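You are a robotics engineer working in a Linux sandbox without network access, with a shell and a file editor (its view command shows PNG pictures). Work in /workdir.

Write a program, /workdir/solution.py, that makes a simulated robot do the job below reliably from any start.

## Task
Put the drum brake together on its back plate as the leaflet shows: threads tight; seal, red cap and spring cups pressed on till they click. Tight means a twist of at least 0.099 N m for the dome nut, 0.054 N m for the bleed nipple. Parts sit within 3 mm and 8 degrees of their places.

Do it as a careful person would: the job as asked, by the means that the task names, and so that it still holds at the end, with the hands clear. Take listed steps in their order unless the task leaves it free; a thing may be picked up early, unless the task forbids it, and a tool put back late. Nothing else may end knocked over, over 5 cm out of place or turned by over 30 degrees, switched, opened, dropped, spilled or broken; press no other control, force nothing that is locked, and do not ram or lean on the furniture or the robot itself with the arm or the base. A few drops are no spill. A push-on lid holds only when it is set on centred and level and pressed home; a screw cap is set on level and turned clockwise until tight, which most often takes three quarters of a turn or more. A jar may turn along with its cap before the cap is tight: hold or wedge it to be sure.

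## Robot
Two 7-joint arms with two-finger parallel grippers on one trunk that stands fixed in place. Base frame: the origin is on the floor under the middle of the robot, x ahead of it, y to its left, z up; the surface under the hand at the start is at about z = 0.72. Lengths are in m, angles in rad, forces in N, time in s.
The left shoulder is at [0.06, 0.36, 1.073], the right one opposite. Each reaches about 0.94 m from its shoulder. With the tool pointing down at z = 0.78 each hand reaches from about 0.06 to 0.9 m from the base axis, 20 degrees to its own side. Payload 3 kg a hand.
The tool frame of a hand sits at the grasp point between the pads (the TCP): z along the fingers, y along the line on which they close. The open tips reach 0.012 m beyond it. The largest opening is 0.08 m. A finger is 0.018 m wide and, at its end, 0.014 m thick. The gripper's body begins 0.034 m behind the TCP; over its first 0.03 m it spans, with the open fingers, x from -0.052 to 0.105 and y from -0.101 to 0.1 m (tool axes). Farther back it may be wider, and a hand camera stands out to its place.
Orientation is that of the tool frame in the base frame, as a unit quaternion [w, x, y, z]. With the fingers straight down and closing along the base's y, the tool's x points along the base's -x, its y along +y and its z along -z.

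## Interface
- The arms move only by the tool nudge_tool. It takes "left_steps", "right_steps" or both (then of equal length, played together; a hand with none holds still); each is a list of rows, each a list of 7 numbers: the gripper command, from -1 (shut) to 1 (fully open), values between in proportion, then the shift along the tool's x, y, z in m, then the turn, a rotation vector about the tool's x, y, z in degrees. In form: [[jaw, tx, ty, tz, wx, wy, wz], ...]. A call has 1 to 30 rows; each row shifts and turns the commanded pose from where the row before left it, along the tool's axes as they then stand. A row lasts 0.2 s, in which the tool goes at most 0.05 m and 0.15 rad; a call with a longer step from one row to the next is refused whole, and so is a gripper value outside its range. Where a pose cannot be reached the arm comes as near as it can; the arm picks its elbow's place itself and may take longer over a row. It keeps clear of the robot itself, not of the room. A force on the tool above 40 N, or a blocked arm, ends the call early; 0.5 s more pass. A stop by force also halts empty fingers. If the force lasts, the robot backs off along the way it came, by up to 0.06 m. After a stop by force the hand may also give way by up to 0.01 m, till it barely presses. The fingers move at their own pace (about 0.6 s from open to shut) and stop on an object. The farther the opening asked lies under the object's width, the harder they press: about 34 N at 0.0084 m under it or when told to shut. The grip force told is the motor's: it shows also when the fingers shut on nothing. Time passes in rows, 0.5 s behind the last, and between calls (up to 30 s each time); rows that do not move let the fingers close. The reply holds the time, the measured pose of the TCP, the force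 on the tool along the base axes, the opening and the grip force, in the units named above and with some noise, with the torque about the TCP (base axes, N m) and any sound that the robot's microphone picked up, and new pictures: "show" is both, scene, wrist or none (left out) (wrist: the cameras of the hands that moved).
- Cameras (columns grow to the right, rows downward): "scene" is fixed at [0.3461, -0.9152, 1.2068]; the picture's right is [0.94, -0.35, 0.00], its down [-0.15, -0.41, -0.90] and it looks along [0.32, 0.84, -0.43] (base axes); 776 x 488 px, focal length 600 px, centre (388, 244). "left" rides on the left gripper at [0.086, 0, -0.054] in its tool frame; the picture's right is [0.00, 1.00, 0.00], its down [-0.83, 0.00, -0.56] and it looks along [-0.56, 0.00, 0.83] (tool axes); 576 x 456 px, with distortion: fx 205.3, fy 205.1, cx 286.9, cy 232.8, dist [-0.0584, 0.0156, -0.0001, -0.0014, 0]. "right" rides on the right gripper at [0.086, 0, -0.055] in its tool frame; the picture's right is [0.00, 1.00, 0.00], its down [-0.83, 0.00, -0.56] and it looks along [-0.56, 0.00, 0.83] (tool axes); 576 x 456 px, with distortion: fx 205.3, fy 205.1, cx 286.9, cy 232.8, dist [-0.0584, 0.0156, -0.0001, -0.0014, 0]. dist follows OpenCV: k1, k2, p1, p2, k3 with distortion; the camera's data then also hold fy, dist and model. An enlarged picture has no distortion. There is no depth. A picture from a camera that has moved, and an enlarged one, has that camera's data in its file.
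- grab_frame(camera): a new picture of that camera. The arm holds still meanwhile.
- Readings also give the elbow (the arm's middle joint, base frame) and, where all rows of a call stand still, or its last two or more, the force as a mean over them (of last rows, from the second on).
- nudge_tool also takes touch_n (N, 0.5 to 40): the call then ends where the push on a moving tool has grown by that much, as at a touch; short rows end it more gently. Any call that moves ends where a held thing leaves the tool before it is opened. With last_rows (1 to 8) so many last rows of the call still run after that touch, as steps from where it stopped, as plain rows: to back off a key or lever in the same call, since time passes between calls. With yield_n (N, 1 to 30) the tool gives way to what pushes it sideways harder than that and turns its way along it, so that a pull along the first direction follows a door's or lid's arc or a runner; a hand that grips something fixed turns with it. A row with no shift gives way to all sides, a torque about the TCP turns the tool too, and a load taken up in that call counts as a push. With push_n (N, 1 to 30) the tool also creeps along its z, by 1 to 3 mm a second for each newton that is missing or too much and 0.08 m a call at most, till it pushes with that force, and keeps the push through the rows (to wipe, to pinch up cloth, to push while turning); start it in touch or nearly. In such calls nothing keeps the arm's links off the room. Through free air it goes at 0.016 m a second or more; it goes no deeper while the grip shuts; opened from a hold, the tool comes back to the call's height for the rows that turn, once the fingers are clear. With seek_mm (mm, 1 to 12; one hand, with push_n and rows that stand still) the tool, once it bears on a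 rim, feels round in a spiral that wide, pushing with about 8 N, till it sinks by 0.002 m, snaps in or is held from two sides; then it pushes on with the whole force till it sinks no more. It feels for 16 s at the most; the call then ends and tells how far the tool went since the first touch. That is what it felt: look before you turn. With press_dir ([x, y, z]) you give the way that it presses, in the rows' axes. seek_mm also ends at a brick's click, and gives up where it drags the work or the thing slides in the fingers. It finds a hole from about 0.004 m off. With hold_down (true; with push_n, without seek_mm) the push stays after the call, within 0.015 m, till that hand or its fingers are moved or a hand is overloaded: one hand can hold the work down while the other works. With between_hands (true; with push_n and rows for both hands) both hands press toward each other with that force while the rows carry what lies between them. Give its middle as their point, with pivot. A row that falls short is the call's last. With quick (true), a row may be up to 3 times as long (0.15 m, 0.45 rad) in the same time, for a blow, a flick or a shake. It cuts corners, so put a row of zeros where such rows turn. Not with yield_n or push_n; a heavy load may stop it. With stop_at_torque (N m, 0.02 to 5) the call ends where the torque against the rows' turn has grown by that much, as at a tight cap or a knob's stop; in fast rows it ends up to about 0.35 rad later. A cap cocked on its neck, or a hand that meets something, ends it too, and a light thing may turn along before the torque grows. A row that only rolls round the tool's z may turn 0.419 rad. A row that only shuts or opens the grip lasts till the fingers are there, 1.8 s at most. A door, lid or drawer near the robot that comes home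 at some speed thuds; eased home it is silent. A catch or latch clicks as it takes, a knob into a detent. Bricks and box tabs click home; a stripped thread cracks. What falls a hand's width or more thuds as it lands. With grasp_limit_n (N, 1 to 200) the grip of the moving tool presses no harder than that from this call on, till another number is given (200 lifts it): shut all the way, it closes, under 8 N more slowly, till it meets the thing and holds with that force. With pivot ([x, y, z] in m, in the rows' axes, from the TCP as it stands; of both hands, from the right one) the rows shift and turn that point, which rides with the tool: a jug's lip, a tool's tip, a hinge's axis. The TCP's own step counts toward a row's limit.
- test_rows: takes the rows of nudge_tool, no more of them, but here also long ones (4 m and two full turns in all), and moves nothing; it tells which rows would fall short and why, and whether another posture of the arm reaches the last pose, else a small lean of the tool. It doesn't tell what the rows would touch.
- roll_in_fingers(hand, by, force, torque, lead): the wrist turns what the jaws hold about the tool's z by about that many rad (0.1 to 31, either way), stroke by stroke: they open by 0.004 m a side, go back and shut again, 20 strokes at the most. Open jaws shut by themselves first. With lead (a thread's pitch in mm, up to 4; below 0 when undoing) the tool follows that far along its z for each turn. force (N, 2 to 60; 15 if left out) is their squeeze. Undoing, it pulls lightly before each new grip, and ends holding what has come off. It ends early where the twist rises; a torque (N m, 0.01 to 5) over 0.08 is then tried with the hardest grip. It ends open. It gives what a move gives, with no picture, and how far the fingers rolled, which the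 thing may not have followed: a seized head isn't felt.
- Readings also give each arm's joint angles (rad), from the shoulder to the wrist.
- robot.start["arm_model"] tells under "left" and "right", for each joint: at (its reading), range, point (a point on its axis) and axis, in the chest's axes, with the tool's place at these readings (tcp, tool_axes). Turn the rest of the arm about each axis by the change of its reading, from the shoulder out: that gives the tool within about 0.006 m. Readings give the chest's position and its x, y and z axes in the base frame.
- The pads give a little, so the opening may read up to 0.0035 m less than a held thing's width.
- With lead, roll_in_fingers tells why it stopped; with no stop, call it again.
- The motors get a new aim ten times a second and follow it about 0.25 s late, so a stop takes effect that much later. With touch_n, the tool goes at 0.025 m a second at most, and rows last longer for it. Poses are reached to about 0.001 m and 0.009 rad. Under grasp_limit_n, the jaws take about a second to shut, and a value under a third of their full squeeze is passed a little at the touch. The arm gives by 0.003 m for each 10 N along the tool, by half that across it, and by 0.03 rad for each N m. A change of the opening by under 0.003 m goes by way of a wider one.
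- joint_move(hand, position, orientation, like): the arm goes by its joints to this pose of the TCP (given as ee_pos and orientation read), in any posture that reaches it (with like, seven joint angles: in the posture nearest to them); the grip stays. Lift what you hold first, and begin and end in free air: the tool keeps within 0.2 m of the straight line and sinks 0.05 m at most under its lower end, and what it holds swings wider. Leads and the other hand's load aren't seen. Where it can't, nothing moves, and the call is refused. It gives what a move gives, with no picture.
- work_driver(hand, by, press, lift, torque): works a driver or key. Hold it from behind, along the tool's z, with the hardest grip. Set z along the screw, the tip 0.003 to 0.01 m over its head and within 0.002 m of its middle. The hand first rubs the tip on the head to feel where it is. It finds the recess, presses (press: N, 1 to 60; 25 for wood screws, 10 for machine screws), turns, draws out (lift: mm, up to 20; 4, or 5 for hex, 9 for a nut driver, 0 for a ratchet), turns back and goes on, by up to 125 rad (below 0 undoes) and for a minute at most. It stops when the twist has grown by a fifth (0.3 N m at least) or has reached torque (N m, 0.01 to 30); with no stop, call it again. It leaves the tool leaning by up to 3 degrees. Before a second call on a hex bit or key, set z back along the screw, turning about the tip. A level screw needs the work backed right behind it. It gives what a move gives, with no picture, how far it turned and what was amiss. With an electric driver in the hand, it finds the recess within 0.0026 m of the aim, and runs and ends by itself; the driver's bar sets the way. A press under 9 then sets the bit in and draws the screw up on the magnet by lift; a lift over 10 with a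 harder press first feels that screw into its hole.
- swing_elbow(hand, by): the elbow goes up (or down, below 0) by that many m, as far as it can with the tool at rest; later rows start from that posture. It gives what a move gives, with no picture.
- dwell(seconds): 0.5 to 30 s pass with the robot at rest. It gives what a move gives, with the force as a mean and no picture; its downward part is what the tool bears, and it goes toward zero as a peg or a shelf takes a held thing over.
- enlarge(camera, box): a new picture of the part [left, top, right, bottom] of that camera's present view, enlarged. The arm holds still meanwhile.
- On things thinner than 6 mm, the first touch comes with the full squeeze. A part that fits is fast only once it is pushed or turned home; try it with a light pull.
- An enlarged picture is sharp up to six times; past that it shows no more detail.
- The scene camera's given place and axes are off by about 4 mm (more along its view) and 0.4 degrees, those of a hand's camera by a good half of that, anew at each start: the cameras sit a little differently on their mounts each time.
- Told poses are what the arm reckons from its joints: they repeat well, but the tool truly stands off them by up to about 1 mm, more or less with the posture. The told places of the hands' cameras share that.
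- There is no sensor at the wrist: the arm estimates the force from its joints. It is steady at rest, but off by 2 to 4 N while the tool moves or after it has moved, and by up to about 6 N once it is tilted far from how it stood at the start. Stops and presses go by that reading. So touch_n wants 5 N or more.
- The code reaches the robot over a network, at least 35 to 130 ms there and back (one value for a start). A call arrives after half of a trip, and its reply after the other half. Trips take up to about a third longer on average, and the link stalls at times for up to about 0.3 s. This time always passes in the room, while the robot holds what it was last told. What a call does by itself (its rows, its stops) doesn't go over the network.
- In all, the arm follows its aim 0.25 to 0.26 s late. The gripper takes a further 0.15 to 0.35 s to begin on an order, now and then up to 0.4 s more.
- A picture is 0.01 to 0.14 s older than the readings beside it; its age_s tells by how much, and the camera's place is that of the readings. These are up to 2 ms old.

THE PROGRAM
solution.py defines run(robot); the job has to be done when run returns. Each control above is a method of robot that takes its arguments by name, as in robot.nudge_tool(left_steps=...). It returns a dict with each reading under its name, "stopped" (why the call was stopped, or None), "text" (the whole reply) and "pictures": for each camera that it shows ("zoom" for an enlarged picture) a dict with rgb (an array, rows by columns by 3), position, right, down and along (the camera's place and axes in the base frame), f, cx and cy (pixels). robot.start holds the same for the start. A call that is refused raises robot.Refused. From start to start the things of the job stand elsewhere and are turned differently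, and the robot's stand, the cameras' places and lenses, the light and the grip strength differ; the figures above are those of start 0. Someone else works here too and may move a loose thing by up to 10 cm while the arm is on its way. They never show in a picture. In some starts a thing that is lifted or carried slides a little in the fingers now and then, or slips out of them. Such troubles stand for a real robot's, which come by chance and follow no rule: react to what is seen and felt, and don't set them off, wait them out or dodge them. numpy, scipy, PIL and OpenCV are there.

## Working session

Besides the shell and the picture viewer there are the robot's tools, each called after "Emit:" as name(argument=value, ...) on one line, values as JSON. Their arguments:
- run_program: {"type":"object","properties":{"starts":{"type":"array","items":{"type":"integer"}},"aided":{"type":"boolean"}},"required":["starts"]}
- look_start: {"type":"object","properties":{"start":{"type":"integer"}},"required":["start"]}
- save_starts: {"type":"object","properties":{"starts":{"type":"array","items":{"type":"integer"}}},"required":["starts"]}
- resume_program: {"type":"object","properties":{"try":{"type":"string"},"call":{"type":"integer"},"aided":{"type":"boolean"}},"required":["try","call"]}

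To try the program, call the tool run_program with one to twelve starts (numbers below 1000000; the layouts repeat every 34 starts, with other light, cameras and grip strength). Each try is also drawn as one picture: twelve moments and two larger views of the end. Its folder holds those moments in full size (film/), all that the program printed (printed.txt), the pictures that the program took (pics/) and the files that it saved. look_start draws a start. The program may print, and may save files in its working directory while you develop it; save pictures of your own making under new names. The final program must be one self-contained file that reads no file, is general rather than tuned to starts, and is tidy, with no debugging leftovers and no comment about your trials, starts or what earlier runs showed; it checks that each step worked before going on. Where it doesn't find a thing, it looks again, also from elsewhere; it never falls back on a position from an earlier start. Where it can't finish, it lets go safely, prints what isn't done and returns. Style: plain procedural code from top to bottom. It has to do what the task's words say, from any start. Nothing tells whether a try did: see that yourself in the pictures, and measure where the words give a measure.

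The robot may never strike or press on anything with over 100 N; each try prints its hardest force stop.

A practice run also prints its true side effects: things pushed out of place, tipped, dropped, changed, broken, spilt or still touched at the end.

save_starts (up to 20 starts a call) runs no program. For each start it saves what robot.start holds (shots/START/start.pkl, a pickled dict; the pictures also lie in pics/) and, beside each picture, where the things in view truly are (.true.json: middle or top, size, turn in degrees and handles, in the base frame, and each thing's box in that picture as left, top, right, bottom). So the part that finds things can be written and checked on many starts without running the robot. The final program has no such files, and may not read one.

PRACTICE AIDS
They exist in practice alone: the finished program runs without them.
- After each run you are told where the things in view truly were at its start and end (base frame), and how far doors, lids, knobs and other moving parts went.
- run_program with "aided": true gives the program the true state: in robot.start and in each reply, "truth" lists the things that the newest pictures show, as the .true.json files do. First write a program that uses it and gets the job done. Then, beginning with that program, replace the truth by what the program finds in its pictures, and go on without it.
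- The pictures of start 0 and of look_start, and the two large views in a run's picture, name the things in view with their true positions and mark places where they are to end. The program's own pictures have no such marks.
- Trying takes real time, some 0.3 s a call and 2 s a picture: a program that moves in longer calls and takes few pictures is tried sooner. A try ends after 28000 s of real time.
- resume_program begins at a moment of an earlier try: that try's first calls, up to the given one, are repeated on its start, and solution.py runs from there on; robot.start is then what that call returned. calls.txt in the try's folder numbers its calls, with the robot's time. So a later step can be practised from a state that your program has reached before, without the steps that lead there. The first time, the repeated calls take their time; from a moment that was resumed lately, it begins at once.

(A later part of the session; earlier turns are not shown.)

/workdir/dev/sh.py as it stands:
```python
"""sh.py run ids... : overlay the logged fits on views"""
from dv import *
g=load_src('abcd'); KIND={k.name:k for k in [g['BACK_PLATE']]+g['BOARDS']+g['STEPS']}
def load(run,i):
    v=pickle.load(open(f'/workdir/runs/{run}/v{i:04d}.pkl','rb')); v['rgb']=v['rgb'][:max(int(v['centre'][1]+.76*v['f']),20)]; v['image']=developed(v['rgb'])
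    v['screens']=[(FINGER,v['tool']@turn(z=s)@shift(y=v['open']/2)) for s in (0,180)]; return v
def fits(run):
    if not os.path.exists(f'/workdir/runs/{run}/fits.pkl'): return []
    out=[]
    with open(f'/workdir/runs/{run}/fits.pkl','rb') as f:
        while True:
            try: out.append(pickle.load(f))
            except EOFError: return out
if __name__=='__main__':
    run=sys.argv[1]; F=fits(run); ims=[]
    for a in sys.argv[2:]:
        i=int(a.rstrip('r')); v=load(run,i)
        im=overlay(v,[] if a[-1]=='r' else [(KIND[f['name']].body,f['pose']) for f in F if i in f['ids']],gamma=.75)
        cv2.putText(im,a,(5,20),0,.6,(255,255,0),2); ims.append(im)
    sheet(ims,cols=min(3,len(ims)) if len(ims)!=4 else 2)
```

```bash
cd /workdir/dev; cat src/h_handle.py src/i_fit.py src/k_run.py
```

```text
# ---------------------------------------------------------------- picking up and setting down


def note_attempt(job, hand, thing, pose):
    job.attempt = SimpleNamespace(hand=hand, thing=thing, pose=pose)


def grip(job, thing, goals, **wishes):
    """Looks at the thing from close by and shuts the fingers on it, so that it can be taken to a goal."""
    hands = HANDS
    for _ in range(4):
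        _, hold = best_hold(job, thing, thing.pose, goals, hands=hands, **wishes)
        if hold is None:
            lose(thing, "cannot be taken hold of")
        hand, hands, before = hold.hand, [hold.hand], thing.pose
        note_attempt(job, hand, thing, hold.pose)
        set_jaws(job, hand, hold.wide)
        travel(job, hand, raised(job, hand, shift(z=16) @ hold.pose, min(top_of(thing), hold.pose[2, 3]) + 8))
        if not sight(job, hand, thing):
            lose(thing)
        step = step_between(before, thing.pose)
        if length(step[:3]) < 2.5 and length(step[3:]) < 4:
            break
    goal = thing.pose @ hold.twin @ inverse(hold.place)
    home_in(job, hand, shift(z=tool(job, hand)[2, 3] - goal[2, 3] - 5) @ goal)
    if descend(job, hand, tool(job, hand)[2, 3] - goal[2, 3], 2.5, 8)["stopped"]:
        if tool(job, hand)[2, 3] > goal[2, 3] + 2.5:
            raise Setback(f"the fingers met something on their way to the {thing.kind.name}")
        ascend(job, hand, 0.7)
    set_jaws(job, hand, hold.shut)
    if not -3 < opening(job, hand) - hold.width < 2.5:
        raise Setback(f"the grip on the {thing.kind.name} is not right")
    hold.pose, centred = tool(job, hand), hold.place[1, 3]
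    hold.gripped = hold.place = inverse(hold.pose) @ thing.pose @ hold.twin
    hold.place[1, 3] = centred
    return hold


def take(job, thing, goals):
    job.held = grip(job, thing, goals)
    ascend(job, job.held.hand, 22, 4)
    check_held(job, look_held(job))


def look_held(job):
    held = job.held
    return look(job, held.hand, (tool(job, held.hand) @ held.place)[:3, 3], 2 * held.thing.body["radius"] + 26)


def check_held(job, view):
    held = job.held
    if not held.shut and not sight_held(job, view):
        lose(held.thing, "has shifted in the fingers")


def release(job):
    held, job.held = job.held, None
    held.thing.pose = tool(job, held.hand) @ held.place
    set_jaws(job, held.hand, held.width + 6)


def put_back(job):
    """Returns the held thing to where it was taken from."""
    held = job.held
    travel(job, held.hand, shift(z=25) @ held.pose)
    home_in(job, held.hand, shift(z=15) @ held.pose)
    descend(job, held.hand, tool(job, held.hand)[2, 3] - held.pose[2, 3], 1.5, 5)
    release(job)


def height_over(job, goal):
    return (tool(job, job.held.hand) @ job.held.place)[2, 3] - goal[2, 3]


def choose_goal(job, goals):
    """The goal that suits the thing best as it now sits in the fingers."""
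    held = job.held
    _, goal = landing(job, held, [shift(z=2) @ goal for goal in goals], 8)
    if goal is None:
        lose(held.thing, "cannot be set down as it is held")
    goal = shift(z=-2) @ goal
    note_attempt(job, held.hand, held.thing, goal @ inverse(held.place))
    return goal


def set_down(job, goals):
    hand, thing = job.held.hand, job.held.thing
    goal = choose_goal(job, goals)
    travel(job, hand, shift(z=14) @ goal @ inverse(job.held.place))
    check_held(job, look_held(job))
    home_in(job, hand, shift(z=8) @ goal @ inverse(job.held.place))
    descend(job, hand, height_over(job, goal) + 2.5, 1, 5)
    release(job)
    ascend(job, hand, 30)
    thing.pose = lowered(thing.body, at_rest(thing.kind, thing.pose))
    if not sight(job, hand, thing):
        lose(thing)


def upright_hand(job, position):
    """The hand for upright work at this place: the one in use, unless the other reaches it better."""
    return max(HANDS, key=lambda hand: min(slack(hand, posed(position, 0)), 25) + (hand == job.busy))


def touch_top(job, thing, width, way=(0, 0)):
    """Sets the fingertips on the top of a thing, turned so that they are free to go that way."""
    middle = np.r_[thing.pose[:2, 3], top_of(thing) + TIP]
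    hand, points = upright_hand(job, middle), obstacles(job, middle, thing)
    poses = [posed(middle, heading, (0, lean, 0)) for heading in range(0, 360, 15) for lean in (0, -15, 15, -30)]
    costs = [strain(hand, pose, 8) + shunned(job, hand, pose)
             + sum(cramped(room(shift(*spot, -1) @ pose, points, width, width)) for spot in ((0, 0), way)) for pose in poses]
    if min(costs) == np.inf:
        lose(thing, "cannot be got at")
    pose = poses[np.argmin(costs)]
    note_attempt(job, hand, thing, pose)
    set_jaws(job, hand, width)
    travel(job, hand, shift(z=9) @ pose)
    home_in(job, hand, shift(z=2) @ pose)
    descend(job, hand, 6, 0.7, 5)


def draw_out(job, thing):
    """Drags a thing that lies too close to something toward free space."""
    here = thing.pose[:2, 3]
    points = obstacles(job, thing.pose[:3, 3], thing)
    walls = cKDTree(np.r_[points[points[:, 2] > thing.pose[2, 3] - 3, :2], [here + (200, 0)]])
    way = max(circle(24), key=lambda way: walls.query(here + np.outer((0.3, 0.6, 1), way))[0].sum() - way[0] / 4)
    touch_top(job, thing, 0, way)
    glide(job, job.busy, shift(*way) @ tool(job, job.busy), 1.5)
    ascend(job, job.busy, 20, 3)
    thing.pose, thing.missing = shift(*way * 0.7) @ thing.pose, True
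    find(job, thing, [])


def free_spots(job, thing, shun):
    """A few roomy places on the table that both arms reach, the best first."""
    points = np.concatenate([shun, *(cloud[:, :2] for cloud in clouds(job, thing))])
    spots = np.array([(x, y) for x in range(390, 740, 15) for y in range(-420, 421, 15)], float)
    space = cKDTree(points).query(spots)[0] - thing.body["radius"]
    stretch = np.hypot(spots[:, 0] - 60, abs(spots[:, 1]) + 360)
    costs = np.where(space > 12, np.maximum(stretch - 680, 0) / 3 - np.minimum(space, 70), np.inf)
    costs += np.linalg.norm(spots - thing.pose[:2, 3], axis=1) / 40
    chosen = []
    while len(chosen) < 3 and costs.min() < np.inf:
        chosen.append(spots[costs.argmin()])
        costs[np.linalg.norm(spots - chosen[-1], axis=1) < 90] = np.inf
    return chosen


def standings(kind, spot, rest, yaws=range(0, 360, 30)):
    return [lowered(kind.body, shift(*spot) @ turn(z=yaw) @ rest) for yaw in yaws]


def ways_to_leave(kind, spot, index, tipped, yaws=range(0, 360, 30)):
    """Poses for letting go of a part at this spot; a stout one may be left tipped, to fall into its rest."""
    tilts = (10, 22) if tipped and len(kind.twins) > 2 and kind.body is not NIPPLE else (0,)
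    return [pose @ twin for tilt in tilts for pose in standings(kind, spot, turn(x=tilt) @ kind.rests[index], yaws)
            for twin in kind.twins[::2 if len(kind.twins) > 6 else 1]]


def onward_cost(job, thing, start, goals, index):
    """The cost of getting the thing from this rest to a goal, or else to the next handier rest."""
    cost, _ = best_hold(job, thing, start, goals)
    if cost == np.inf and index and thing.body is not SHOE:
        cost = 40 + best_hold(job, thing, start, ways_to_leave(thing.kind, start[:2, 3], index - 1, True))[0]
    return cost


def restand(job, thing, goals=(), limit=np.inf, shun=np.empty((0, 2))):
    """Moves the thing to a free spot, from where a goal costs less than the limit; tells whether there was one."""
    kind = thing.kind
    present = nearest_rest(kind, thing.pose)[0]
    for index, spot in product([present] if kind.body is SHOE else range(present + 1), free_spots(job, thing, shun)):
        places = ways_to_leave(kind, spot, index, index < present)
        if goals and best_hold(job, thing, thing.pose, places)[1]:
            costs = np.array([onward_cost(job, thing, start, goals, index)
                              for start in standings(kind, spot, kind.rests[index])])
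            yaws = 30 * np.flatnonzero(costs < min(limit, costs.min() + 4))
            places = ways_to_leave(kind, spot, index, index < present, yaws)
        if places and best_hold(job, thing, thing.pose, places)[1]:
            take(job, thing, places)
            set_down(job, places)
            return True
    return False


def fetch(job, thing, goals):
    """Picks the thing up so that it can go to a goal, after setting it down in handier ways if need be."""
    for _ in range(4):
        cost, hold = best_hold(job, thing, thing.pose, goals)
        if cost < 14 or not restand(job, thing, goals, cost - 2):
            if hold:
                break
            draw_out(job, thing)
    take(job, thing, goals)

# ---------------------------------------------------------------- fitting a part

SEATED = 1.8


def seat_goals(job, kind, seat):
    """The poses in which the part may be let go at its seat; a thread is let go as soon as it is set on."""
    pose = shift(z=kind.entry - 1 if kind.torque else 0) @ seat_pose(job, kind, seat)
    return [pose @ twin for twin in kind.twins]


def line_up(job, seat):
    """Brings the held part just over its seat by sight, and returns its pose at the seat."""
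    held = job.held
    hand, kind = held.hand, held.thing.kind
    twin = inverse(seat_goals(job, kind, seat)[0]) @ choose_goal(job, seat_goals(job, kind, seat))
    for _ in range(4):
        hover = shift(z=kind.entry + 11) @ seat_pose(job, kind, seat) @ twin @ inverse(held.place)
        travel(job, hand, hover)
        views = [look_held(job), look_plate(job, hand)]
        check_held(job, views[0])
        if not sight_plate(job, views):
            lose(job.plate)
        for mate in mates(job, kind):
            sight_seated(job, mate, views)
        goal = seat_pose(job, kind, seat) @ twin
        error = step_between(hover, shift(z=kind.entry + 11) @ goal @ inverse(held.place))
        if length(error[:3]) < 2.5 and length(error[3:]) < 3:
            break
    home_in(job, hand, shift(z=kind.entry + 1) @ goal @ inverse(held.place))
    return goal


def set_on(job, seat):
    """Lowers the held part on to its seat, feels for the way in where it catches, and lets go."""
    hand, kind = job.held.hand, job.held.thing.kind
    goal = line_up(job, seat)
    job.clicked = False
    descend(job, hand, height_over(job, goal) + 3, 1, 6)
    if not kind.torque and not job.clicked and (kind.click or height_over(job, goal) > SEATED):
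        press(job, hand, 10 if kind.click else 7)
    if not kind.torque and not job.clicked and height_over(job, goal) > 2:
        press(job, hand, 8, seek_mm=4)
    for force in (15, 20) if kind.click else () if kind.torque else (12,):
        if not job.clicked and (kind.click or height_over(job, goal) > SEATED):
            press(job, hand, force)
    if not kind.torque and not job.clicked and height_over(job, goal) > 4:
        raise Setback(f"the {kind.name} does not go in")
    release(job)


def press_with_tips(job, thing):
    """Presses a part from above with the fingertips till it clicks."""
    touch_top(job, thing, max(0, 2 * thing.body["points"][:, 0].max() - 14))
    for force in 12, 20, 28:
        if not job.clicked:
            press(job, job.busy, force)
    if not job.clicked:
        raise Setback(f"the {thing.kind.name} does not click")


def twist(job, hand):
    return attitude(hand, tool(job, hand))[2]


def roll(job, hand, angle, pace, pitch=0.0, **options):
    """Rolls the tool clockwise about its own axis, along a thread of that pitch."""
    count = int(np.ceil(abs(angle) / pace))
    row = 0, 0, pitch * angle / 360 / count / 1000, 0, 0, angle / count
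    return play(job, hand, [row] * count, **options)


def stroke(job, hand, kind):
    """Turns the gripped hexagon as far as the wrist goes; tells whether it is so tight that it forces the jaws apart."""
    least, small_steps = opening(job, hand), 0
    for _ in range(40):
        if small_steps:
            roll(job, hand, 7, 3.5)
            small_steps -= 1
        elif twist(job, hand) > -70:
            reply = roll(job, hand, twist(job, hand) + 85, 8, kind.pitch, stop_at_torque=1.6 * kind.torque)
            small_steps = 4 * bool(reply["stopped"])
        else:
            break
        least = min(least, opening(job, hand))
        if opening(job, hand) > least + 0.5:
            return True
    return False


def screw_in(job, thing, seat):
    """Turns a part that is set on its thread till it is tight, with a grip that gives way at well over that twist."""
    kind, hand = thing.kind, upright_hand(job, thing.pose[:3, 3])
    grasp = min(kind.grasps, key=lambda grasp: grasp.cost + grasp.pose[2, 2])
    squeeze = 2.6 * kind.torque / (grasp.width / 1000 / np.sqrt(3))
    upright = shift(*thing.pose[:3, 3]) @ turn(z=bearing(thing.pose[:3, 0]))
    start = min((upright @ twin @ grasp.pose for twin in kind.twins), key=lambda pose: abs(attitude(hand, pose)[2] - 100))
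    note_attempt(job, hand, thing, start)
    set_jaws(job, hand, grasp.width + 10)
    travel(job, hand, shift(z=20) @ start)
    home_in(job, hand, shift(z=12) @ start)
    descend(job, hand, tool(job, hand)[2, 3] - start[2, 3], 2, 8)
    home = seat_pose(job, kind, seat)[2, 3]
    to_go, sunk = max(thing.pose[2, 3] - home, 0), 0.0
    for _ in range(16):
        set_jaws(job, hand, 0, squeeze)
        if not -2 < opening(job, hand) - grasp.width < 3:
            raise Setback(f"the grip on the {kind.name} is not right")
        before = twist(job, hand)
        tight = stroke(job, hand, kind)
        set_jaws(job, hand, grasp.width + 10)
        if tight:
            thing.pose = shift(*start[:2, 3], home) @ turn(z=bearing(tool(job, hand)[:3, 0]))
            return
        sunk = min(sunk + kind.pitch * (before - twist(job, hand)) / 360, to_go)
        roll(job, hand, -60 * max(round((100 - twist(job, hand)) / 60), 1), 15)
        error = start[:3, 3] - sunk * UP - tool(job, hand)[:3, 3]
        if length(error) > 0.6:
            glide(job, hand, shift(*error * 0.7) @ tool(job, hand))
    raise Setback(f"the {kind.name} does not get tight")


def install(job, thing, seat):
    kind = thing.kind
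    height = kind.entry + 1.5 if kind.torque or kind.click else SEATED
    if not on_seat(job, thing, seat, height):
        fetch(job, thing, seat_goals(job, kind, seat))
        set_on(job, seat)
        check_seat(job, thing, seat, height)
    if kind.torque:
        screw_in(job, thing, seat)
        check_seat(job, thing, seat, SEATED)
    if kind.click and not job.clicked:
        press_with_tips(job, thing)
        thing.pose = seat_pose(job, kind, seat)
        check_seat(job, thing, seat, SEATED)
    thing.seat = inverse(job.plate.pose) @ thing.pose

# ---------------------------------------------------------------- the job


def drag_target(job):
    """Where to slide the plate so that both arms reach it, and the small things that are in the way."""
    here = job.plate.pose[:2, 3]
    trees = [(thing, cKDTree(carry(thing.pose, thing.body["cloud"])[:, :2])) for thing in others(job, job.plate)
             if thing.seat is None]
    ways = np.array([(x, y) for x in range(-260, 21, 10) for y in range(-150, 151, 10)], float)
    paths = here + ways[:, None] * np.linspace(0.1, 1, 10)[:, None]
    stretch = np.sort([np.linalg.norm(here + ways - (60, 360 * side), axis=1) for side in (-1, 1)], axis=0)
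    costs = np.maximum(stretch - 685, 0).T @ (3, 0.6) + np.linalg.norm(ways, axis=1) / 6 + 10 * ways.any(1)
    blocking = []
    for thing, tree in trees:
        keep = min(PLATE_RADIUS + 14, tree.query(here)[0] - 1)
        blocking.append((tree.query(paths)[0] < keep).any(1) & ways.any(1))
        costs += blocking[-1] * (25 if thing.kind.seats else 1e6)
    best = costs.argmin()
    return here + ways[best], [thing for (thing, _), blocks in zip(trees, blocking) if blocks[best]]


def bring_plate(job):
    """Slides the plate by its boss to where the arms can work on it upright."""
    plate = job.plate
    for _ in range(8):
        target, blockers = drag_target(job)
        way = np.r_[target - plate.pose[:2, 3], 0]
        if length(way) < 15:
            return
        if blockers:
            lane = np.concatenate([circle(radius, plate.pose[:2, 3] + way[:2] * share)
                                   for share in np.linspace(0, 1, 12) for radius in (30, 60, 90, PLATE_RADIUS + 30)])
            if not restand(job, blockers[0], shun=lane):
                return
            continue
        hold = grip(job, plate, [shift(*way) @ plate.pose], spare=10,
                    suits=lambda pose: abs(pose[:3, 1] @ unit(way)) > 0.6)
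        way[:2] = target - plate.pose[:2, 3]
        glide(job, hold.hand, shift(*way) @ tool(job, hold.hand), 6)
        move_plate(job, shift(*((tool(job, hold.hand) @ hold.place)[:2, 3] - plate.pose[:2, 3])) @ plate.pose)
        set_jaws(job, hold.hand, hold.wide)
        ascend(job, hold.hand, 45)
        if not sight(job, hold.hand, plate):
            lose(plate)


def get_ready(job):
    for hand in HANDS:
        job.busy = None
        for heading in 0, 40, -40:
            travel(job, hand, parking(hand) @ turn(z=heading))
            if calibrate(job, hand):
                break


def fit_part(job, kind, seat):
    """Fits the loose part of this kind that is nearest to the seat and, where that matters, lies the right way up."""
    goal = job.plate.pose @ seat
    things = [thing for thing in loose(job, kind) if len(kind.twins) > 1 or thing.pose[2, 2] * seat[2, 2] > 0]
    if not things:
        raise Setback(f"no {kind.name} lies the right way up")
    install(job, min(things, key=lambda thing: length(thing.pose[:3, 3] - goal[:3, 3])), seat)


def free_hand(job):
    """Puts back what the hand holds, lets go and draws the hand up."""
    if job.held:
        put_back(job)
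    else:
        set_jaws(job, job.busy, opening(job, job.busy) + 6)
    ascend(job, job.busy, 40)


def recover(job):
    """After a setback: frees the hand and finds again what may have moved."""
    attempt, job.attempt = job.attempt, None
    if attempt and not any(thing.missing for thing in job.things):
        job.failures.append(attempt)
        attempt.thing.missing = True
    free_hand(job)
    for thing in job.things:
        if thing.missing and thing.pose is not None:
            find(job, thing, [])
            if thing is job.plate:
                bring_plate(job)


def persist(job, step, tries):
    """Does a step, recovering from setbacks; tells whether it got done."""
    job.attempt, job.clicked = None, False
    for attempt in range(tries):
        try:
            if attempt:
                recover(job)
            step(job)
            return True
        except Setback as setback:
            print(f"Setback: {setback}.")
    return False


def retire(job):
    if job.held or job.attempt:
        free_hand(job)
    travel(job, job.busy, parking(job.busy))


def run(robot):
    things = [SimpleNamespace(kind=kind, body=kind.body, pose=None, seat=None, missing=True)
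              for kind in SEARCH_ORDER for _ in kind.seats or [None]]
    job = SimpleNamespace(robot=robot, now=dict(robot.start), jaw=dict(left=1, right=1), busy=None, held=None,
                          camera=dict(left=CAMERA, right=CAMERA), white={}, things=things, plate=things[0], failures=[])
    to_fit = [(kind, seat) for kind in STEPS for seat in kind.seats]
    if persist(job, get_ready, 2) and persist(job, survey, 2):
        persist(job, bring_plate, 6)
        while to_fit and persist(job, partial(fit_part, kind=to_fit[0][0], seat=to_fit[0][1]), 7):
            to_fit.pop(0)
    persist(job, retire, 2)
    print("Not done: " + ", ".join(kind.name for kind, _ in to_fit) + "." if to_fit else "The brake is put together.")
```

```bash
cd /workdir/dev; cat exp.py; ls ../runs/025_start52 | head -50; sed -n 1,140p ../runs/025_start52/log.txt | cut -c1-260
```

```text
def _tz(job):
    r=order(job,'grab_frame',camera='scene'); t=[t for t in r['truth'] if t['name']=='hub seal']; return t and (t[0]['centre'],t[0]['size'],t[0]['tilt'])
def _try(job,th,hand,lean,shut,bite,to=None,heading=20):
    P=shift(*th.pose[:3,3])@turn(z=heading)@DOWN@turn(y=lean)@shift(0,0,bite-TIP)
    set_jaws(job,hand,54); travel(job,hand,shift(z=16)@P); sight(job,hand,th)
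    P=shift(*th.pose[:3,3])@turn(z=heading)@DOWN@turn(y=lean)@shift(0,0,bite-TIP)
    home_in(job,hand,shift(z=11)@P); descend(job,hand,tool(job,hand)[2,3]-P[2,3],2.5,8)
    set_jaws(job,hand,shut); w=[opening(job,hand)]; f=[job.now[hand+'_gripper_force']]
    for _ in range(2): play(job,hand,np.zeros((3,6))); w.append(opening(job,hand)); f.append(job.now[hand+'_gripper_force'])
    P=tool(job,hand); r=ascend(job,hand,22,4); w.append(opening(job,hand)); f.append(job.now[hand+'_gripper_force'])
    look(job,hand,tool(job,hand)[:3,3],90)
    print('TRY',lean,shut,bite,np.round(w,1),np.round(f,1),r['stopped'],_tz(job))
    if to is not None:
        d=np.r_[to-th.pose[:2,3],726-th.pose[2,3]]; P=shift(*d)@P; th.pose=shift(*d)@th.pose
        travel(job,hand,shift(z=22)@P); print('moved',opening(job,hand),_tz(job))
    descend(job,hand,tool(job,hand)[2,3]-P[2,3],2,6); set_jaws(job,hand,54); ascend(job,hand,25); t=_tz(job); print('left',t)
    if t: th.pose=shift(*np.multiply(t[0][:2],1000),th.pose[2,3])
def _run(robot):
    name,call='024_start52',153; _n[0]=call
    S=_pk.load(open(f'/workdir/runs/{name}/st{int(call):04d}.pkl','rb')); K={k.name:k for k in SEARCH_ORDER}
    things=[SimpleNamespace(kind=K[n],body=K[n].body,pose=p,seat=s,missing=m) for n,p,s,m in S['things']]
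    job=SimpleNamespace(robot=robot,now=dict(robot.start),jaw=S['jaw'],busy=S['busy'],held=None,camera=S['camera'],white=S['white'],things=things,plate=things[0],failures=[],clicked=False)
    robot.start['pictures']={h:_pk.load(open(f'/workdir/shots/18/start.pkl','rb'))['pictures'][h] for h in HANDS}
    th=loose(job,K['hub seal'])[0]
    for lean,shut,bite in (0,40.5,2.5),(0,38,2.5),(0,35,2.5): _try(job,th,'right',lean,shut,bite)
    spot=free_spots(job,th,np.empty((0,2)))[0]
    _try(job,th,'right',0,36,2.5,spot)
    for lean,shut,bite in (-20,40.5,2.5),(-20,38,2.5),(-20,35,2.5),(-20,35,1),(-30,31,2.5),(0,35,1): _try(job,th,'right',lean,shut,bite)
calls.txt
film
film.png
fits.pkl
log.txt
pics
printed.txt
solution.py
v0157.pkl
v0165.pkl
v0174.pkl
v0183.pkl
v0192.pkl
v0200.pkl
v0209.pkl
v0217.pkl
c154 t468 nudge right_steps=1 grasp_limit_n=200 [ 616.  -175.9  822.2] F [-0.1  0.8 -0.7] w54.0 M-0.020 
c155 t471 nudge right_steps=12 [ 715.2 -250.6  761.3] F [-0.3  0.3 -0.2] w54.0  
c156 t472 swing by=0.3 [ 715.2 -249.7  760.9] F [-0.1  1.4 -0.9] w54.0 M0.100 right hand out of reach, approached as far as the arm can: row 1
   fit hub seal v[157] sight met 0.74 step [-0.08  0.51  0.34  0.01 -0.04  0.12] at [ 715.39 -249.35  735.34] 0.1s
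c158 t473 nudge right_steps=2 [ 715.5 -249.   758.6] F [-0.3  1.  -0.1] w54.0 M0.080 
c159 t474 nudge right_steps=2 [ 716.  -249.8  756.3] F [-0.2  0.7  0.9] w54.0 M0.060 
c160 t476 nudge right_steps=5 touch_n=8 [ 715.5 -250.3  744.9] F [ 0.1  0.9 -0.1] w54.0  
c161 t477 nudge right_steps=1 grasp_limit_n=200 [ 715.5 -250.4  744.9] F [ 0.4  0.7 -0.1] w42.4 M0.080 
c162 t478 nudge right_steps=3 [ 715.4 -250.4  744.8] F [0.7 1.2 0.1] w42.4  
c163 t479 nudge right_steps=3 [ 715.4 -250.4  744.8] F [0.7 1.1 0.2] w42.4  
c164 t480 nudge right_steps=6 [ 714.9 -250.2  753.2] F [-0.2  0.8 -1.2] w39.6  stopped in row 4 (right hand): the held thing left the tool; the commanded pose is now the measured one
## TRY 0 40.5 2.5 [42.4 42.4 42.4 39.6] [11.8 12.4 11.8  0.1] stopped in row 4 (right hand): the held thing left the tool; the commanded pose is now the measured one ([0.715, -0.25, 0.735], [0.043, 0.042, 0.012], 0) [c166]
c167 t482 nudge right_steps=5 touch_n=6 [ 715.4 -250.   749.9] F [-0.3  0.2 -0.5] w41.8  stopped in row 5 (right hand): the force on the tool changed by as much as was asked; the commanded pose now lies on the row's line, as far along as the tool got
c168 t484 nudge right_steps=1 grasp_limit_n=200 [ 715.4 -250.2  749.9] F [-0.5  0.8 -0.2] w54.0 M0.010 
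c169 t485 nudge right_steps=5 [ 715.4 -250.5  775.2] F [-0.4  1.1 -1.3] w54.0  
## left ([0.715, -0.25, 0.735], [0.043, 0.042, 0.012], 0) [c170]
c171 t486 nudge right_steps=1 grasp_limit_n=200 [ 715.3 -250.5  774.8] F [ 0.   0.8 -1. ] w54.0 M0.050 
c172 t488 nudge right_steps=8 [ 714.5 -249.8  761.4] F [-1.1  1.1 -0.8] w54.0  
c173 t490 swing by=0.3 [ 714.8 -249.6  761.8] F [-0.5  0.9 -1.4] w54.0 M0.130 right hand out of reach, approached as far as the arm can: row 1
   fit hub seal v[174] sight met 0.72 step [ 0.13  0.12  0.53 -0.03  0.01  0.54] at [ 715.13 -249.88  735.53] 0.1s
c175 t491 nudge right_steps=2 [ 714.5 -250.1  757.9] F [0.2 0.8 0. ] w54.0 M0.160 
c176 t492 nudge right_steps=2 [ 715.8 -249.9  756.9] F [ 0.3 -0.1  0. ] w54.0 M0.140 
c177 t493 nudge right_steps=1 [ 714.8 -249.9  756.3] F [-0.5  0.9 -0.2] w54.0 M0.110 
c178 t494 nudge right_steps=5 touch_n=8 [ 714.8 -250.1  744.2] F [-0.8  0.2 -0.4] w54.0  
c179 t496 nudge right_steps=1 grasp_limit_n=200 [ 714.8 -250.1  744.2] F [-0.9  0.1 -0.2] w41.8 M0.080 
c180 t498 nudge right_steps=3 [ 714.8 -250.1  744.2] F [-0.5  0.  -0.2] w41.8  
c181 t499 nudge right_steps=3 [ 714.8 -250.1  744.2] F [-0.2  0.3 -0.1] w41.8  
c182 t500 nudge right_steps=6 [ 714.6 -250.5  753.3] F [-0.3  0.  -0.2] w50.4  stopped in row 4 (right hand): the held thing left the tool; the commanded pose is now the measured one
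## TRY 0 38 2.5 [41.8 41.8 41.8 50.4] [24.7 23.9 24.   0. ] stopped in row 4 (right hand): the held thing left the tool; the commanded pose is now the measured one ([0.714, -0.248, 0.735], [0.043, 0.042, 0.012], 0) [c184]
c185 t501 nudge right_steps=5 touch_n=6 [ 714.6 -250.3  753.8] F [0.1 0.  0.2] w37.6  stopped in row 1 (right hand): the force on the tool changed by as much as was asked; the commanded pose now lies on the row's line, as far along as the tool got
c186 t502 nudge right_steps=1 grasp_limit_n=200 [ 714.7 -250.3  753.8] F [ 0.3  0.1 -0.1] w53.6 M0.150 
c187 t504 nudge right_steps=5 [ 714.7 -250.5  779.1] F [-0.6  0.2 -1. ] w53.6  
## left ([0.715, -0.249, 0.735], [0.043, 0.042, 0.012], 0) [c188]
c189 t505 nudge right_steps=1 grasp_limit_n=200 [ 714.8 -250.8  778.9] F [-0.9  0.  -0.6] w53.6 M-0.030 
c190 t506 nudge right_steps=7 [ 715.4 -248.5  761. ] F [-0.2 -0.3 -0.6] w53.6  
c191 t508 swing by=0.3 [ 715.7 -248.4  760.9] F [ 0.5  0.2 -0.5] w53.6 M-0.020 right hand out of reach, approached as far as the arm can: row 1
   fit hub seal v[192] sight met 0.73 step [ 0.13 -0.43  0.5  -0.01  0.03  0.31] at [ 715.13 -249.43  735.5 ] 0.1s
c193 t509 nudge right_steps=2 [ 714.5 -249.8  758. ] F [-0.4  0.2  0.8] w53.6 M-0.150 
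c194 t510 nudge right_steps=2 [ 714.8 -249.2  756.1] F [ 0.3  0.6 -0.8] w53.6 M-0.180 
c195 t512 nudge right_steps=5 touch_n=8 [ 715.  -249.9  745.2] F [ 0.7  1.2 -0.6] w53.6  
c196 t513 nudge right_steps=1 grasp_limit_n=200 [ 714.9 -249.7  745.2] F [ 0.7  1.2 -0.7] w41.6 M-0.020 
c197 t514 nudge right_steps=3 [ 714.9 -249.8  745.2] F [ 0.7  1.3 -0.8] w41.6  
c198 t515 nudge right_steps=3 [ 714.9 -249.8  745.2] F [ 0.7  1.  -0.8] w41.6  
c199 t516 nudge right_steps=6 [ 714.7 -249.1  755.4] F [-0.2 -0.1  0. ] w35.2  stopped in row 4 (right hand): the held thing left the tool; the commanded pose is now the measured one
## TRY 0 35 2.5 [41.6 41.6 41.6 35.2] [39.6 39.2 39.7  0. ] stopped in row 4 (right hand): the held thing left the tool; the commanded pose is now the measured one ([0.715, -0.248, 0.735], [0.043, 0.042, 0.012], 0) [c201]
c202 t518 nudge right_steps=6 touch_n=6 [ 714.9 -248.9  754. ] F [ 0.1  0.4 -0.5] w35.2  stopped in row 3 (right hand): the force on the tool changed by as much as was asked; the commanded pose now lies on the row's line, as far along as the tool got
c203 t519 nudge right_steps=1 grasp_limit_n=200 [ 714.9 -249.   753.9] F [ 0.   0.3 -0.6] w54.2 M0.010 
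c204 t521 nudge right_steps=5 [ 714.8 -248.8  778.9] F [-0.1  1.  -1.6] w54.2  
## left ([0.715, -0.248, 0.735], [0.043, 0.042, 0.012], 0) [c205]
c206 t522 nudge right_steps=1 grasp_limit_n=200 [ 714.9 -248.9  779.1] F [-0.4  0.9 -1.1] w54.2 M0.000 
c207 t524 nudge right_steps=7 [ 714.7 -248.   761.2] F [-0.2  0.5  0.5] w54.2  
c208 t525 swing by=0.3 [ 715.  -248.6  760.4] F [-0.7  0.4 -0.5] w54.2 M0.090 right hand out of reach, approached as far as the arm can: row 1
   fit hub seal v[209] sight met 0.75 step [ 0.14 -0.38  0.36  0.04  0.01 -0.76] at [ 715.14 -248.38  735.36] 0.1s
c210 t526 nudge right_steps=2 [ 715.1 -248.5  758.3] F [-0.9  0.2 -0.4] w54.2 M0.140 
c211 t527 nudge right_steps=2 [ 715.2 -247.9  756.5] F [ 0.  -0.1  0.6] w54.2 M0.100 
c212 t528 nudge right_steps=5 touch_n=8 [ 715.  -248.5  744.1] F [-0.1  0.9 -0.5] w54.2  
c213 t530 nudge right_steps=1 grasp_limit_n=200 [ 715.6 -248.   744.2] F [-0.2  0.5  0. ] w41.6 M-0.020 
c214 t531 nudge right_steps=3 [ 715.7 -248.   744.2] F [ 0.   0.2 -0.3] w41.6  
c215 t532 nudge right_steps=3 [ 715.7 -248.   744.2] F [ 0.1  0.3 -0.2] w41.6  
c216 t533 nudge right_steps=6 [ 714.9 -248.5  752.3] F [ 0.   1.1 -0.8] w37.0  stopped in row 4 (right hand): the held thing left the tool; the commanded pose is now the measured one
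## TRY 0 36 2.5 [41.6 41.6 41.6 37. ] [39.4 39.1 39.1  4.1] stopped in row 4 (right hand): the held thing left the tool; the commanded pose is now the measured one ([0.714, -0.248, 0.736], [0.043, 0.042, 0.012], 0) [c218]
c219 t534 nudge right_steps=18 [ 715.  -248.8  779.7] F [-0.8 -0.8  0.3] w36.0  stopped in row 3 (right hand): the held thing left the tool; the commanded pose is now the measured one
## CRASH Traceback (most recent call last):
  File "solution.py", line 1856, in run
    try: _run(robot)
         ~~~~^^^^^^^
  File "solution.py", line 1934, in _run
    _try(job,th,'right',0,36,2.5,spot)
    ~~~~^^^^^^^^^^^^^^^^^^^^^^^^^^^^^^
  File "solution.py", line 1922, in _try
    travel(job,hand,shift(z=22)@P); print('moved',opening(job,hand),_tz(job))
    ~~~~~~^^^^^^^^^^^^^^^^^^^^^^^^
  File "solution.py", line 1882, in travel
    return _travel(job,hand,goal)
  File "solution.py", line 621, in travel
    raise Setback(f"the {hand} arm was stopped on its way: {job.now['stopped']}")
<run_path>.Setback: the right arm was stopped on its way: stopped in row 3 (right hand): the held thing left the tool; the commanded pose is now the measured one

## end cpu 1s sim 534s
```

```bash
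cd /workdir/dev; cat hook.py; cat s2.py; cat off.py; cat lg.sh lc.sh; cat build.py
```

```text
# ======== dev hook
import pickle as _pk, time as _tm, sys as _sys, re as _re
np.set_printoptions(precision=2,suppress=True,linewidth=200)
_log=open('log.txt','w'); _n=[0]; _seen=[]; _J=[None]
def _say(*a):
    _print(*a,file=_log,flush=True)
_print=print
def print(*a,**k):
    _say('##',*[round(float(x),2) if isinstance(x,float) else x for x in a],f'[c{_n[0]}]')
    if str(a[0]).startswith(('Not done','The brake')): _print(*a)
def _state(job):
    return [(t.kind.name,t.pose,t.seat is not None,t.missing) for t in job.things]
_order=order
def order(job,control,**k):
    _J[0]=job; t=_tm.time(); err=None
    try: r=_order(job,control,**k)
    except Setback as e:
        if 'refused' in str(e):
            _say('REFUSED',control,repr(e)[:300]); raise
        err=e; r=job.now
    _n[0]+=1
    h=k.get('hand') or k.get('camera') or ('left' if 'left_steps' in k else 'right' if 'right_steps' in k else job.busy)
    if control not in('enlarge','grab_frame') and h in HANDS:
        o={a:(b if not a.endswith('steps') else len(b)) for a,b in k.items() if a not in('press_dir','hand')}
        extra=[l for l in r['text'].split('\n') if not _re.match(r'(left|right)(_| joints allow)|time:|chest',l)]
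        _say(f'c{_n[0]} t{r.get("time",0):.0f} {control[:5]}',' '.join(f'{a}={b:.3g}' if isinstance(b,float) else f'{a}={b}' for a,b in o.items()),tool(job,h)[:3,3],'F',np.array(job.now[h+'_force']).round(1),f'w{opening(job,h):.1f}',f'M{job.now[h+"_moment"][2]:.3f}' if 'stop_at_torque' in k or len(k.get(h+'_steps',[]))<3 else '',' | '.join(extra)[:330])
    if err: raise err
    return r
_look=look
def look(job,hand,point,size):
    v=_look(job,hand,point,size); v['id']=_n[0]; _seen.append(_n[0])
    _pk.dump(dict({k:x for k,x in v.items() if k not in('image','screens')},tool=tool(job,hand),open=opening(job,hand),hand=hand,state=_state(job),white=dict(job.white),truth=job.now.get('truth'),
                  things=[(t.kind.name,t.pose,t.seat is not None) for t in job.things if not t.missing]),open(f'v{_n[0]:04d}.pkl','wb'))
    return v
def _dump(**d):
    with open('fits.pkl','ab') as f: _pk.dump(d,f)
_refit=refit
def refit(job,thing,views,give,families,*a,**k):
    t=_tm.process_time(); pose,met=_refit(job,thing,views,give,families,*a,**k)
    _say(f'   fit {thing.kind.name} v{[v["id"] for v in views]} {_sys._getframe(1).f_code.co_name} met {met:.2f} step',step_between(thing.pose,pose),'at',pose[:3,3],f'{_tm.process_time()-t:.1f}s')
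    _dump(name=thing.kind.name,ids=[v['id'] for v in views],before=thing.pose,pose=pose,met=met,by=_sys._getframe(1).f_code.co_name)
    return pose,met
_best_fit=best_fit
def best_fit(job,thing,starts,rise,views):
    t=_tm.process_time(); sure,pose=_best_fit(job,thing,starts,rise,views)
    _say(f'   exam {thing.kind.name} v{[v["id"] for v in views]} sure {sure:.2f} at',pose[:3,3].round(1),'up',pose[2,:3],f'{_tm.process_time()-t:.1f}s')
    _dump(name=thing.kind.name,ids=[v['id'] for v in views],before=starts[0],starts=starts,rise=rise,pose=pose,met=sure,sure=sure,by='examine')
    return sure,pose
_persist=persist
def persist(job,step,tries):
    _pk.dump(dict(things=[(t.kind.name,t.pose,t.seat,t.missing) for t in job.things],camera=job.camera,white=job.white,jaw=job.jaw,busy=job.busy),open(f'st{_n[0]:04d}.pkl','wb'))
    return _persist(job,step,tries)
_find=find
def find(job,thing,charts):
    _find(job,thing,charts); _say('#> found',thing.kind.name,thing.pose[:3,3].round(1),'up',thing.pose[2,:3],f'[c{_n[0]}]')
    _dump(name=thing.kind.name,ids=[],pose=thing.pose,met=0,by='find',call=_n[0])
_calibrate=calibrate
def calibrate(job,hand):
    ok=_calibrate(job,hand); _say('calib',hand,ok,step_between(CAMERA,job.camera[hand])); return ok
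_install=install
def install(job,thing,seat):
    print('==',thing.kind.name,thing.pose[:3,3].round()); return _install(job,thing,seat)
_restand=restand
def restand(job,thing,*a,**k):
    print('restand?',thing.kind.name); t=_tm.process_time(); r=_restand(job,thing,*a,**k); print('restood',r,f'{_tm.process_time()-t:.0f}s'); return r
_grip=grip
def grip(job,thing,goals,**k):
    h=_grip(job,thing,goals,**k); _say('   gripped',thing.kind.name,h.hand,'width',h.width,'att',*[np.round(x) for x in attitude(h.hand,h.pose)],'place',h.place[:3,3]); return h
_draw_out=draw_out
def draw_out(job,thing):
    print('draw_out',thing.kind.name); return _draw_out(job,thing)
_run=run
def run(robot):
    try: _run(robot)
    except Exception:
        import traceback; _say('## CRASH',traceback.format_exc()); _print(traceback.format_exc()[-600:])
    _say('## end',f'cpu {_tm.process_time():.0f}s',f'sim {_J[0].now["time"]:.0f}s')

import os as _os
_S=int(_os.getcwd().split('start')[-1]) if 'start' in _os.getcwd() else 0
_CH=100<=_S<1000; _rng=np.random.default_rng(_S); _dropped=set()
_travel=travel
def travel(job,hand,goal):
    h=job.held
    if _CH and h and h.hand==hand and id(h.thing) not in _dropped and length((goal@h.place)[:2,3]-job.plate.pose[:2,3])<100:
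        _dropped.add(id(h.thing))
        if _rng.random()<0.65:
            path=overhead_path(job,hand,goal)
            d=[length((p@h.place)[:2,3]-job.plate.pose[:2,3]) for p in path]; top=max(p[2,3] for p in path)
            ks=[k for k in range(len(path)) if d[k]<150 and length(path[k][:2,3]-goal[:2,3])>12] or [len(path)//2]
            k=int(_rng.choice(ks)); k0=max(k-4,0)
            if k0: follow(job,hand,path[:k0])
            part=path[k0:k+3]; steps=[inverse(a)@b for a,b in zip([tool(job,hand),*part],part)]
            wide=float(np.clip((h.width+7)/40-1,-1,1)); job.held=None
            rows=[[job.jaw[hand] if k0+i<k-1 else wide,*map(float,np.r_[s[:3,3]/1000,turn_of(s)])] for i,s in enumerate(steps)]
            job.jaw[hand]=wide
            order(job,'nudge_tool',**{hand+'_steps':rows}); h.thing.pose=tool(job,hand)@h.place
            print('CHAOS drop',h.thing.kind.name,carry(inverse(job.plate.pose),h.thing.pose[:3,3]).round())
            lose(h.thing,'was dropped')
    return _travel(job,hand,goal)
if _CH:
    _sightings=sightings
    def sightings(job,thing,charts):
        for i,x in enumerate(_sightings(job,thing,charts)):
            yield x
            if i>=12: return
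    _find2=find
    def find(job,thing,charts):
        try: _find2(job,thing,charts)
        except Setback:
            if not charts or _n[0]>200: job.things[:]=[t for t in job.things if t is not thing]; job.gone=True
            raise
    _persist2=persist
    def persist(job,step,tries):
        if not isinstance(step,partial): return _persist2(job,step,tries)
        job.gone=False
        def guarded(job):
            if not job.gone: step(job)
        if not _persist2(job,guarded,5):
            print('GAVE UP',step.keywords['kind'].name)
            try: free_hand(job)
            except Setback: pass
            job.things[:]=[t for t in job.things if not t.missing]
        return True
"""s2.py run:id[r] ... : overlay logged fits, several runs"""
from sh import *
ims=[]
for a in sys.argv[1:]:
    run,ids=a.split(':'); F=fits(run)
    for x in ids.split(','):
        i=int(x.rstrip('r')); v=load(run,i)
        im=overlay(v,[] if x[-1]=='r' else [(KIND[f['name']].body,f['pose']) for f in F if i in f['ids']],gamma=.75)
        cv2.putText(im,run[-2:]+':'+x,(5,20),0,.6,(255,255,0),2); ims.append(im)
sheet(ims,cols=min(3,len(ims)) if len(ims)!=4 else 2,scale=1 if len(ims)<=6 else .8)
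"""offline harness for new-style runs"""
import pickle,sys,glob,os,time
import numpy as np, cv2
from dv import load_src,overlay,sheet
from tr import truth
G=load_src(); globals().update({k:v for k,v in G.items() if not k.startswith('__')})
np.set_printoptions(precision=2,suppress=True,linewidth=170)
KIND={k.name:k for k in [BACK_PLATE]+BOARDS+STEPS}; NM={'back plate':'brake back plate'}
def load(run,i):
    v=pickle.load(open(f'/workdir/runs/{run}/v{i:04d}.pkl','rb')); v['image']=developed(v['rgb']); v['id']=i
    v['screens']=[(FINGER,v['tool']@turn(z=s)@shift(y=v['open']/2)) for s in (0,180)]; return v
def fits(run):
    out=[]
    if os.path.exists(f'/workdir/runs/{run}/fits.pkl'):
        with open(f'/workdir/runs/{run}/fits.pkl','rb') as f:
            while True:
                try: out.append(pickle.load(f))
                except EOFError: break
    return out
def ids(run): return sorted(int(f[-8:-4]) for f in glob.glob(f'/workdir/runs/{run}/v*.pkl'))
def job_at(v):
    things=[SimpleNamespace(kind=KIND[n],body=KIND[n].body,pose=p,seat=None,missing=m) for n,p,s,m in v['state']]
    for t,(n,p,s,m) in zip(things,v['state']):
        if s: t.seat=inverse(things[0].pose)@p
    return SimpleNamespace(things=things,plate=things[0],held=None,white=v['white'],failures=[],busy=v['hand'])
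def err(run,name,pose):
    T=truth(int(run.split('start')[1])%34); P=KIND[name].body['points']; mid=carry(pose,(P.min(0)+P.max(0))/2)
    es=[mid-np.array(t['centre'])*1e3 for t in T if t['name']==NM.get(name,name)]
    return min(es,key=length) if es else np.full(3,np.nan)
def tiles(run,job):
    I=ids(run); k=next(j for j,i in enumerate(I) if load(run,i)['pose'][2,3]>1150); vs=[load(run,i) for i in I[k:k+18]]; k=0
    return [mapped(job,v,s,380) for v,s in zip(vs[k:k+3],OVERVIEWS)],[mapped(job,v,s,230) for v,s in zip(vs[k+3:k+18],TILES)]
def job_st(run,call):
    S=pickle.load(open(f'/workdir/runs/{run}/st{call:04d}.pkl','rb'))
    things=[SimpleNamespace(kind=KIND[n],body=KIND[n].body,pose=p,seat=s,missing=m) for n,p,s,m in S['things']]
    return SimpleNamespace(things=things,plate=things[0],held=None,white=S['white'],failures=[],busy=S['busy'])
def plan_png(job,marks=(),out='/workdir/dev/m.png'):
    im=np.full((700,1200,3),255,np.uint8); P=lambda p:(int(600-p[1]),int(1000-p[0]))
    for t in job.things:
        if t.missing: continue
        for p in carry(t.pose,t.body['points']): cv2.circle(im,P(p),1,(0,0,0) if t.kind.seats else (160,160,160),-1)
    for m in marks: cv2.circle(im,P(m),6,(255,0,0),2)
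    sheet([im],out,1)
for d in /workdir/runs/$1_start*; do echo "--- ${d##*/}"; grep '^##' $d/log.txt | cut -c4-${2:-120} | sed 's/^== \(.* \)\?\([a-z]*\) \[.*\] \[c/==\2[/; s/Setback: the //; s/ \[c/[/' | tr '\n' ' ' ; echo; done
# lc.sh run from to : compact log between calls
awk -v a=$2 -v b=$3 '/^c[0-9]/{n=substr($1,2)+0} n>=a&&n<=b' /workdir/runs/$1/log.txt | sed 's/right_steps/r/;s/left_steps/l/;s/nudge //;s/grasp_limit_n=200/jaw/;s/the force on the tool changed by as much as was asked.*/touch/;s/the torque grew.*/torque/;s/  */ /g;s/\[ /[/g;s/ \]/]/g;s/ [0-9.]*s$//' | cut -c1-${4:-170}
import sys,glob
s=''.join(open(f).read() for f in sorted(glob.glob('/workdir/dev/src/*.py')))
for x in sys.argv[1:]: s+=open(f'/workdir/dev/{x}.py').read()
open('/workdir/solution.py','w').write(s); compile(s,'solution','exec'); print(len(s.split('\n')),'lines')
```

```bash
cd /workdir/dev; python3 s2.py 025_start52:157,165r,183r,200r,209r,217r
```

```text
(no output)
```

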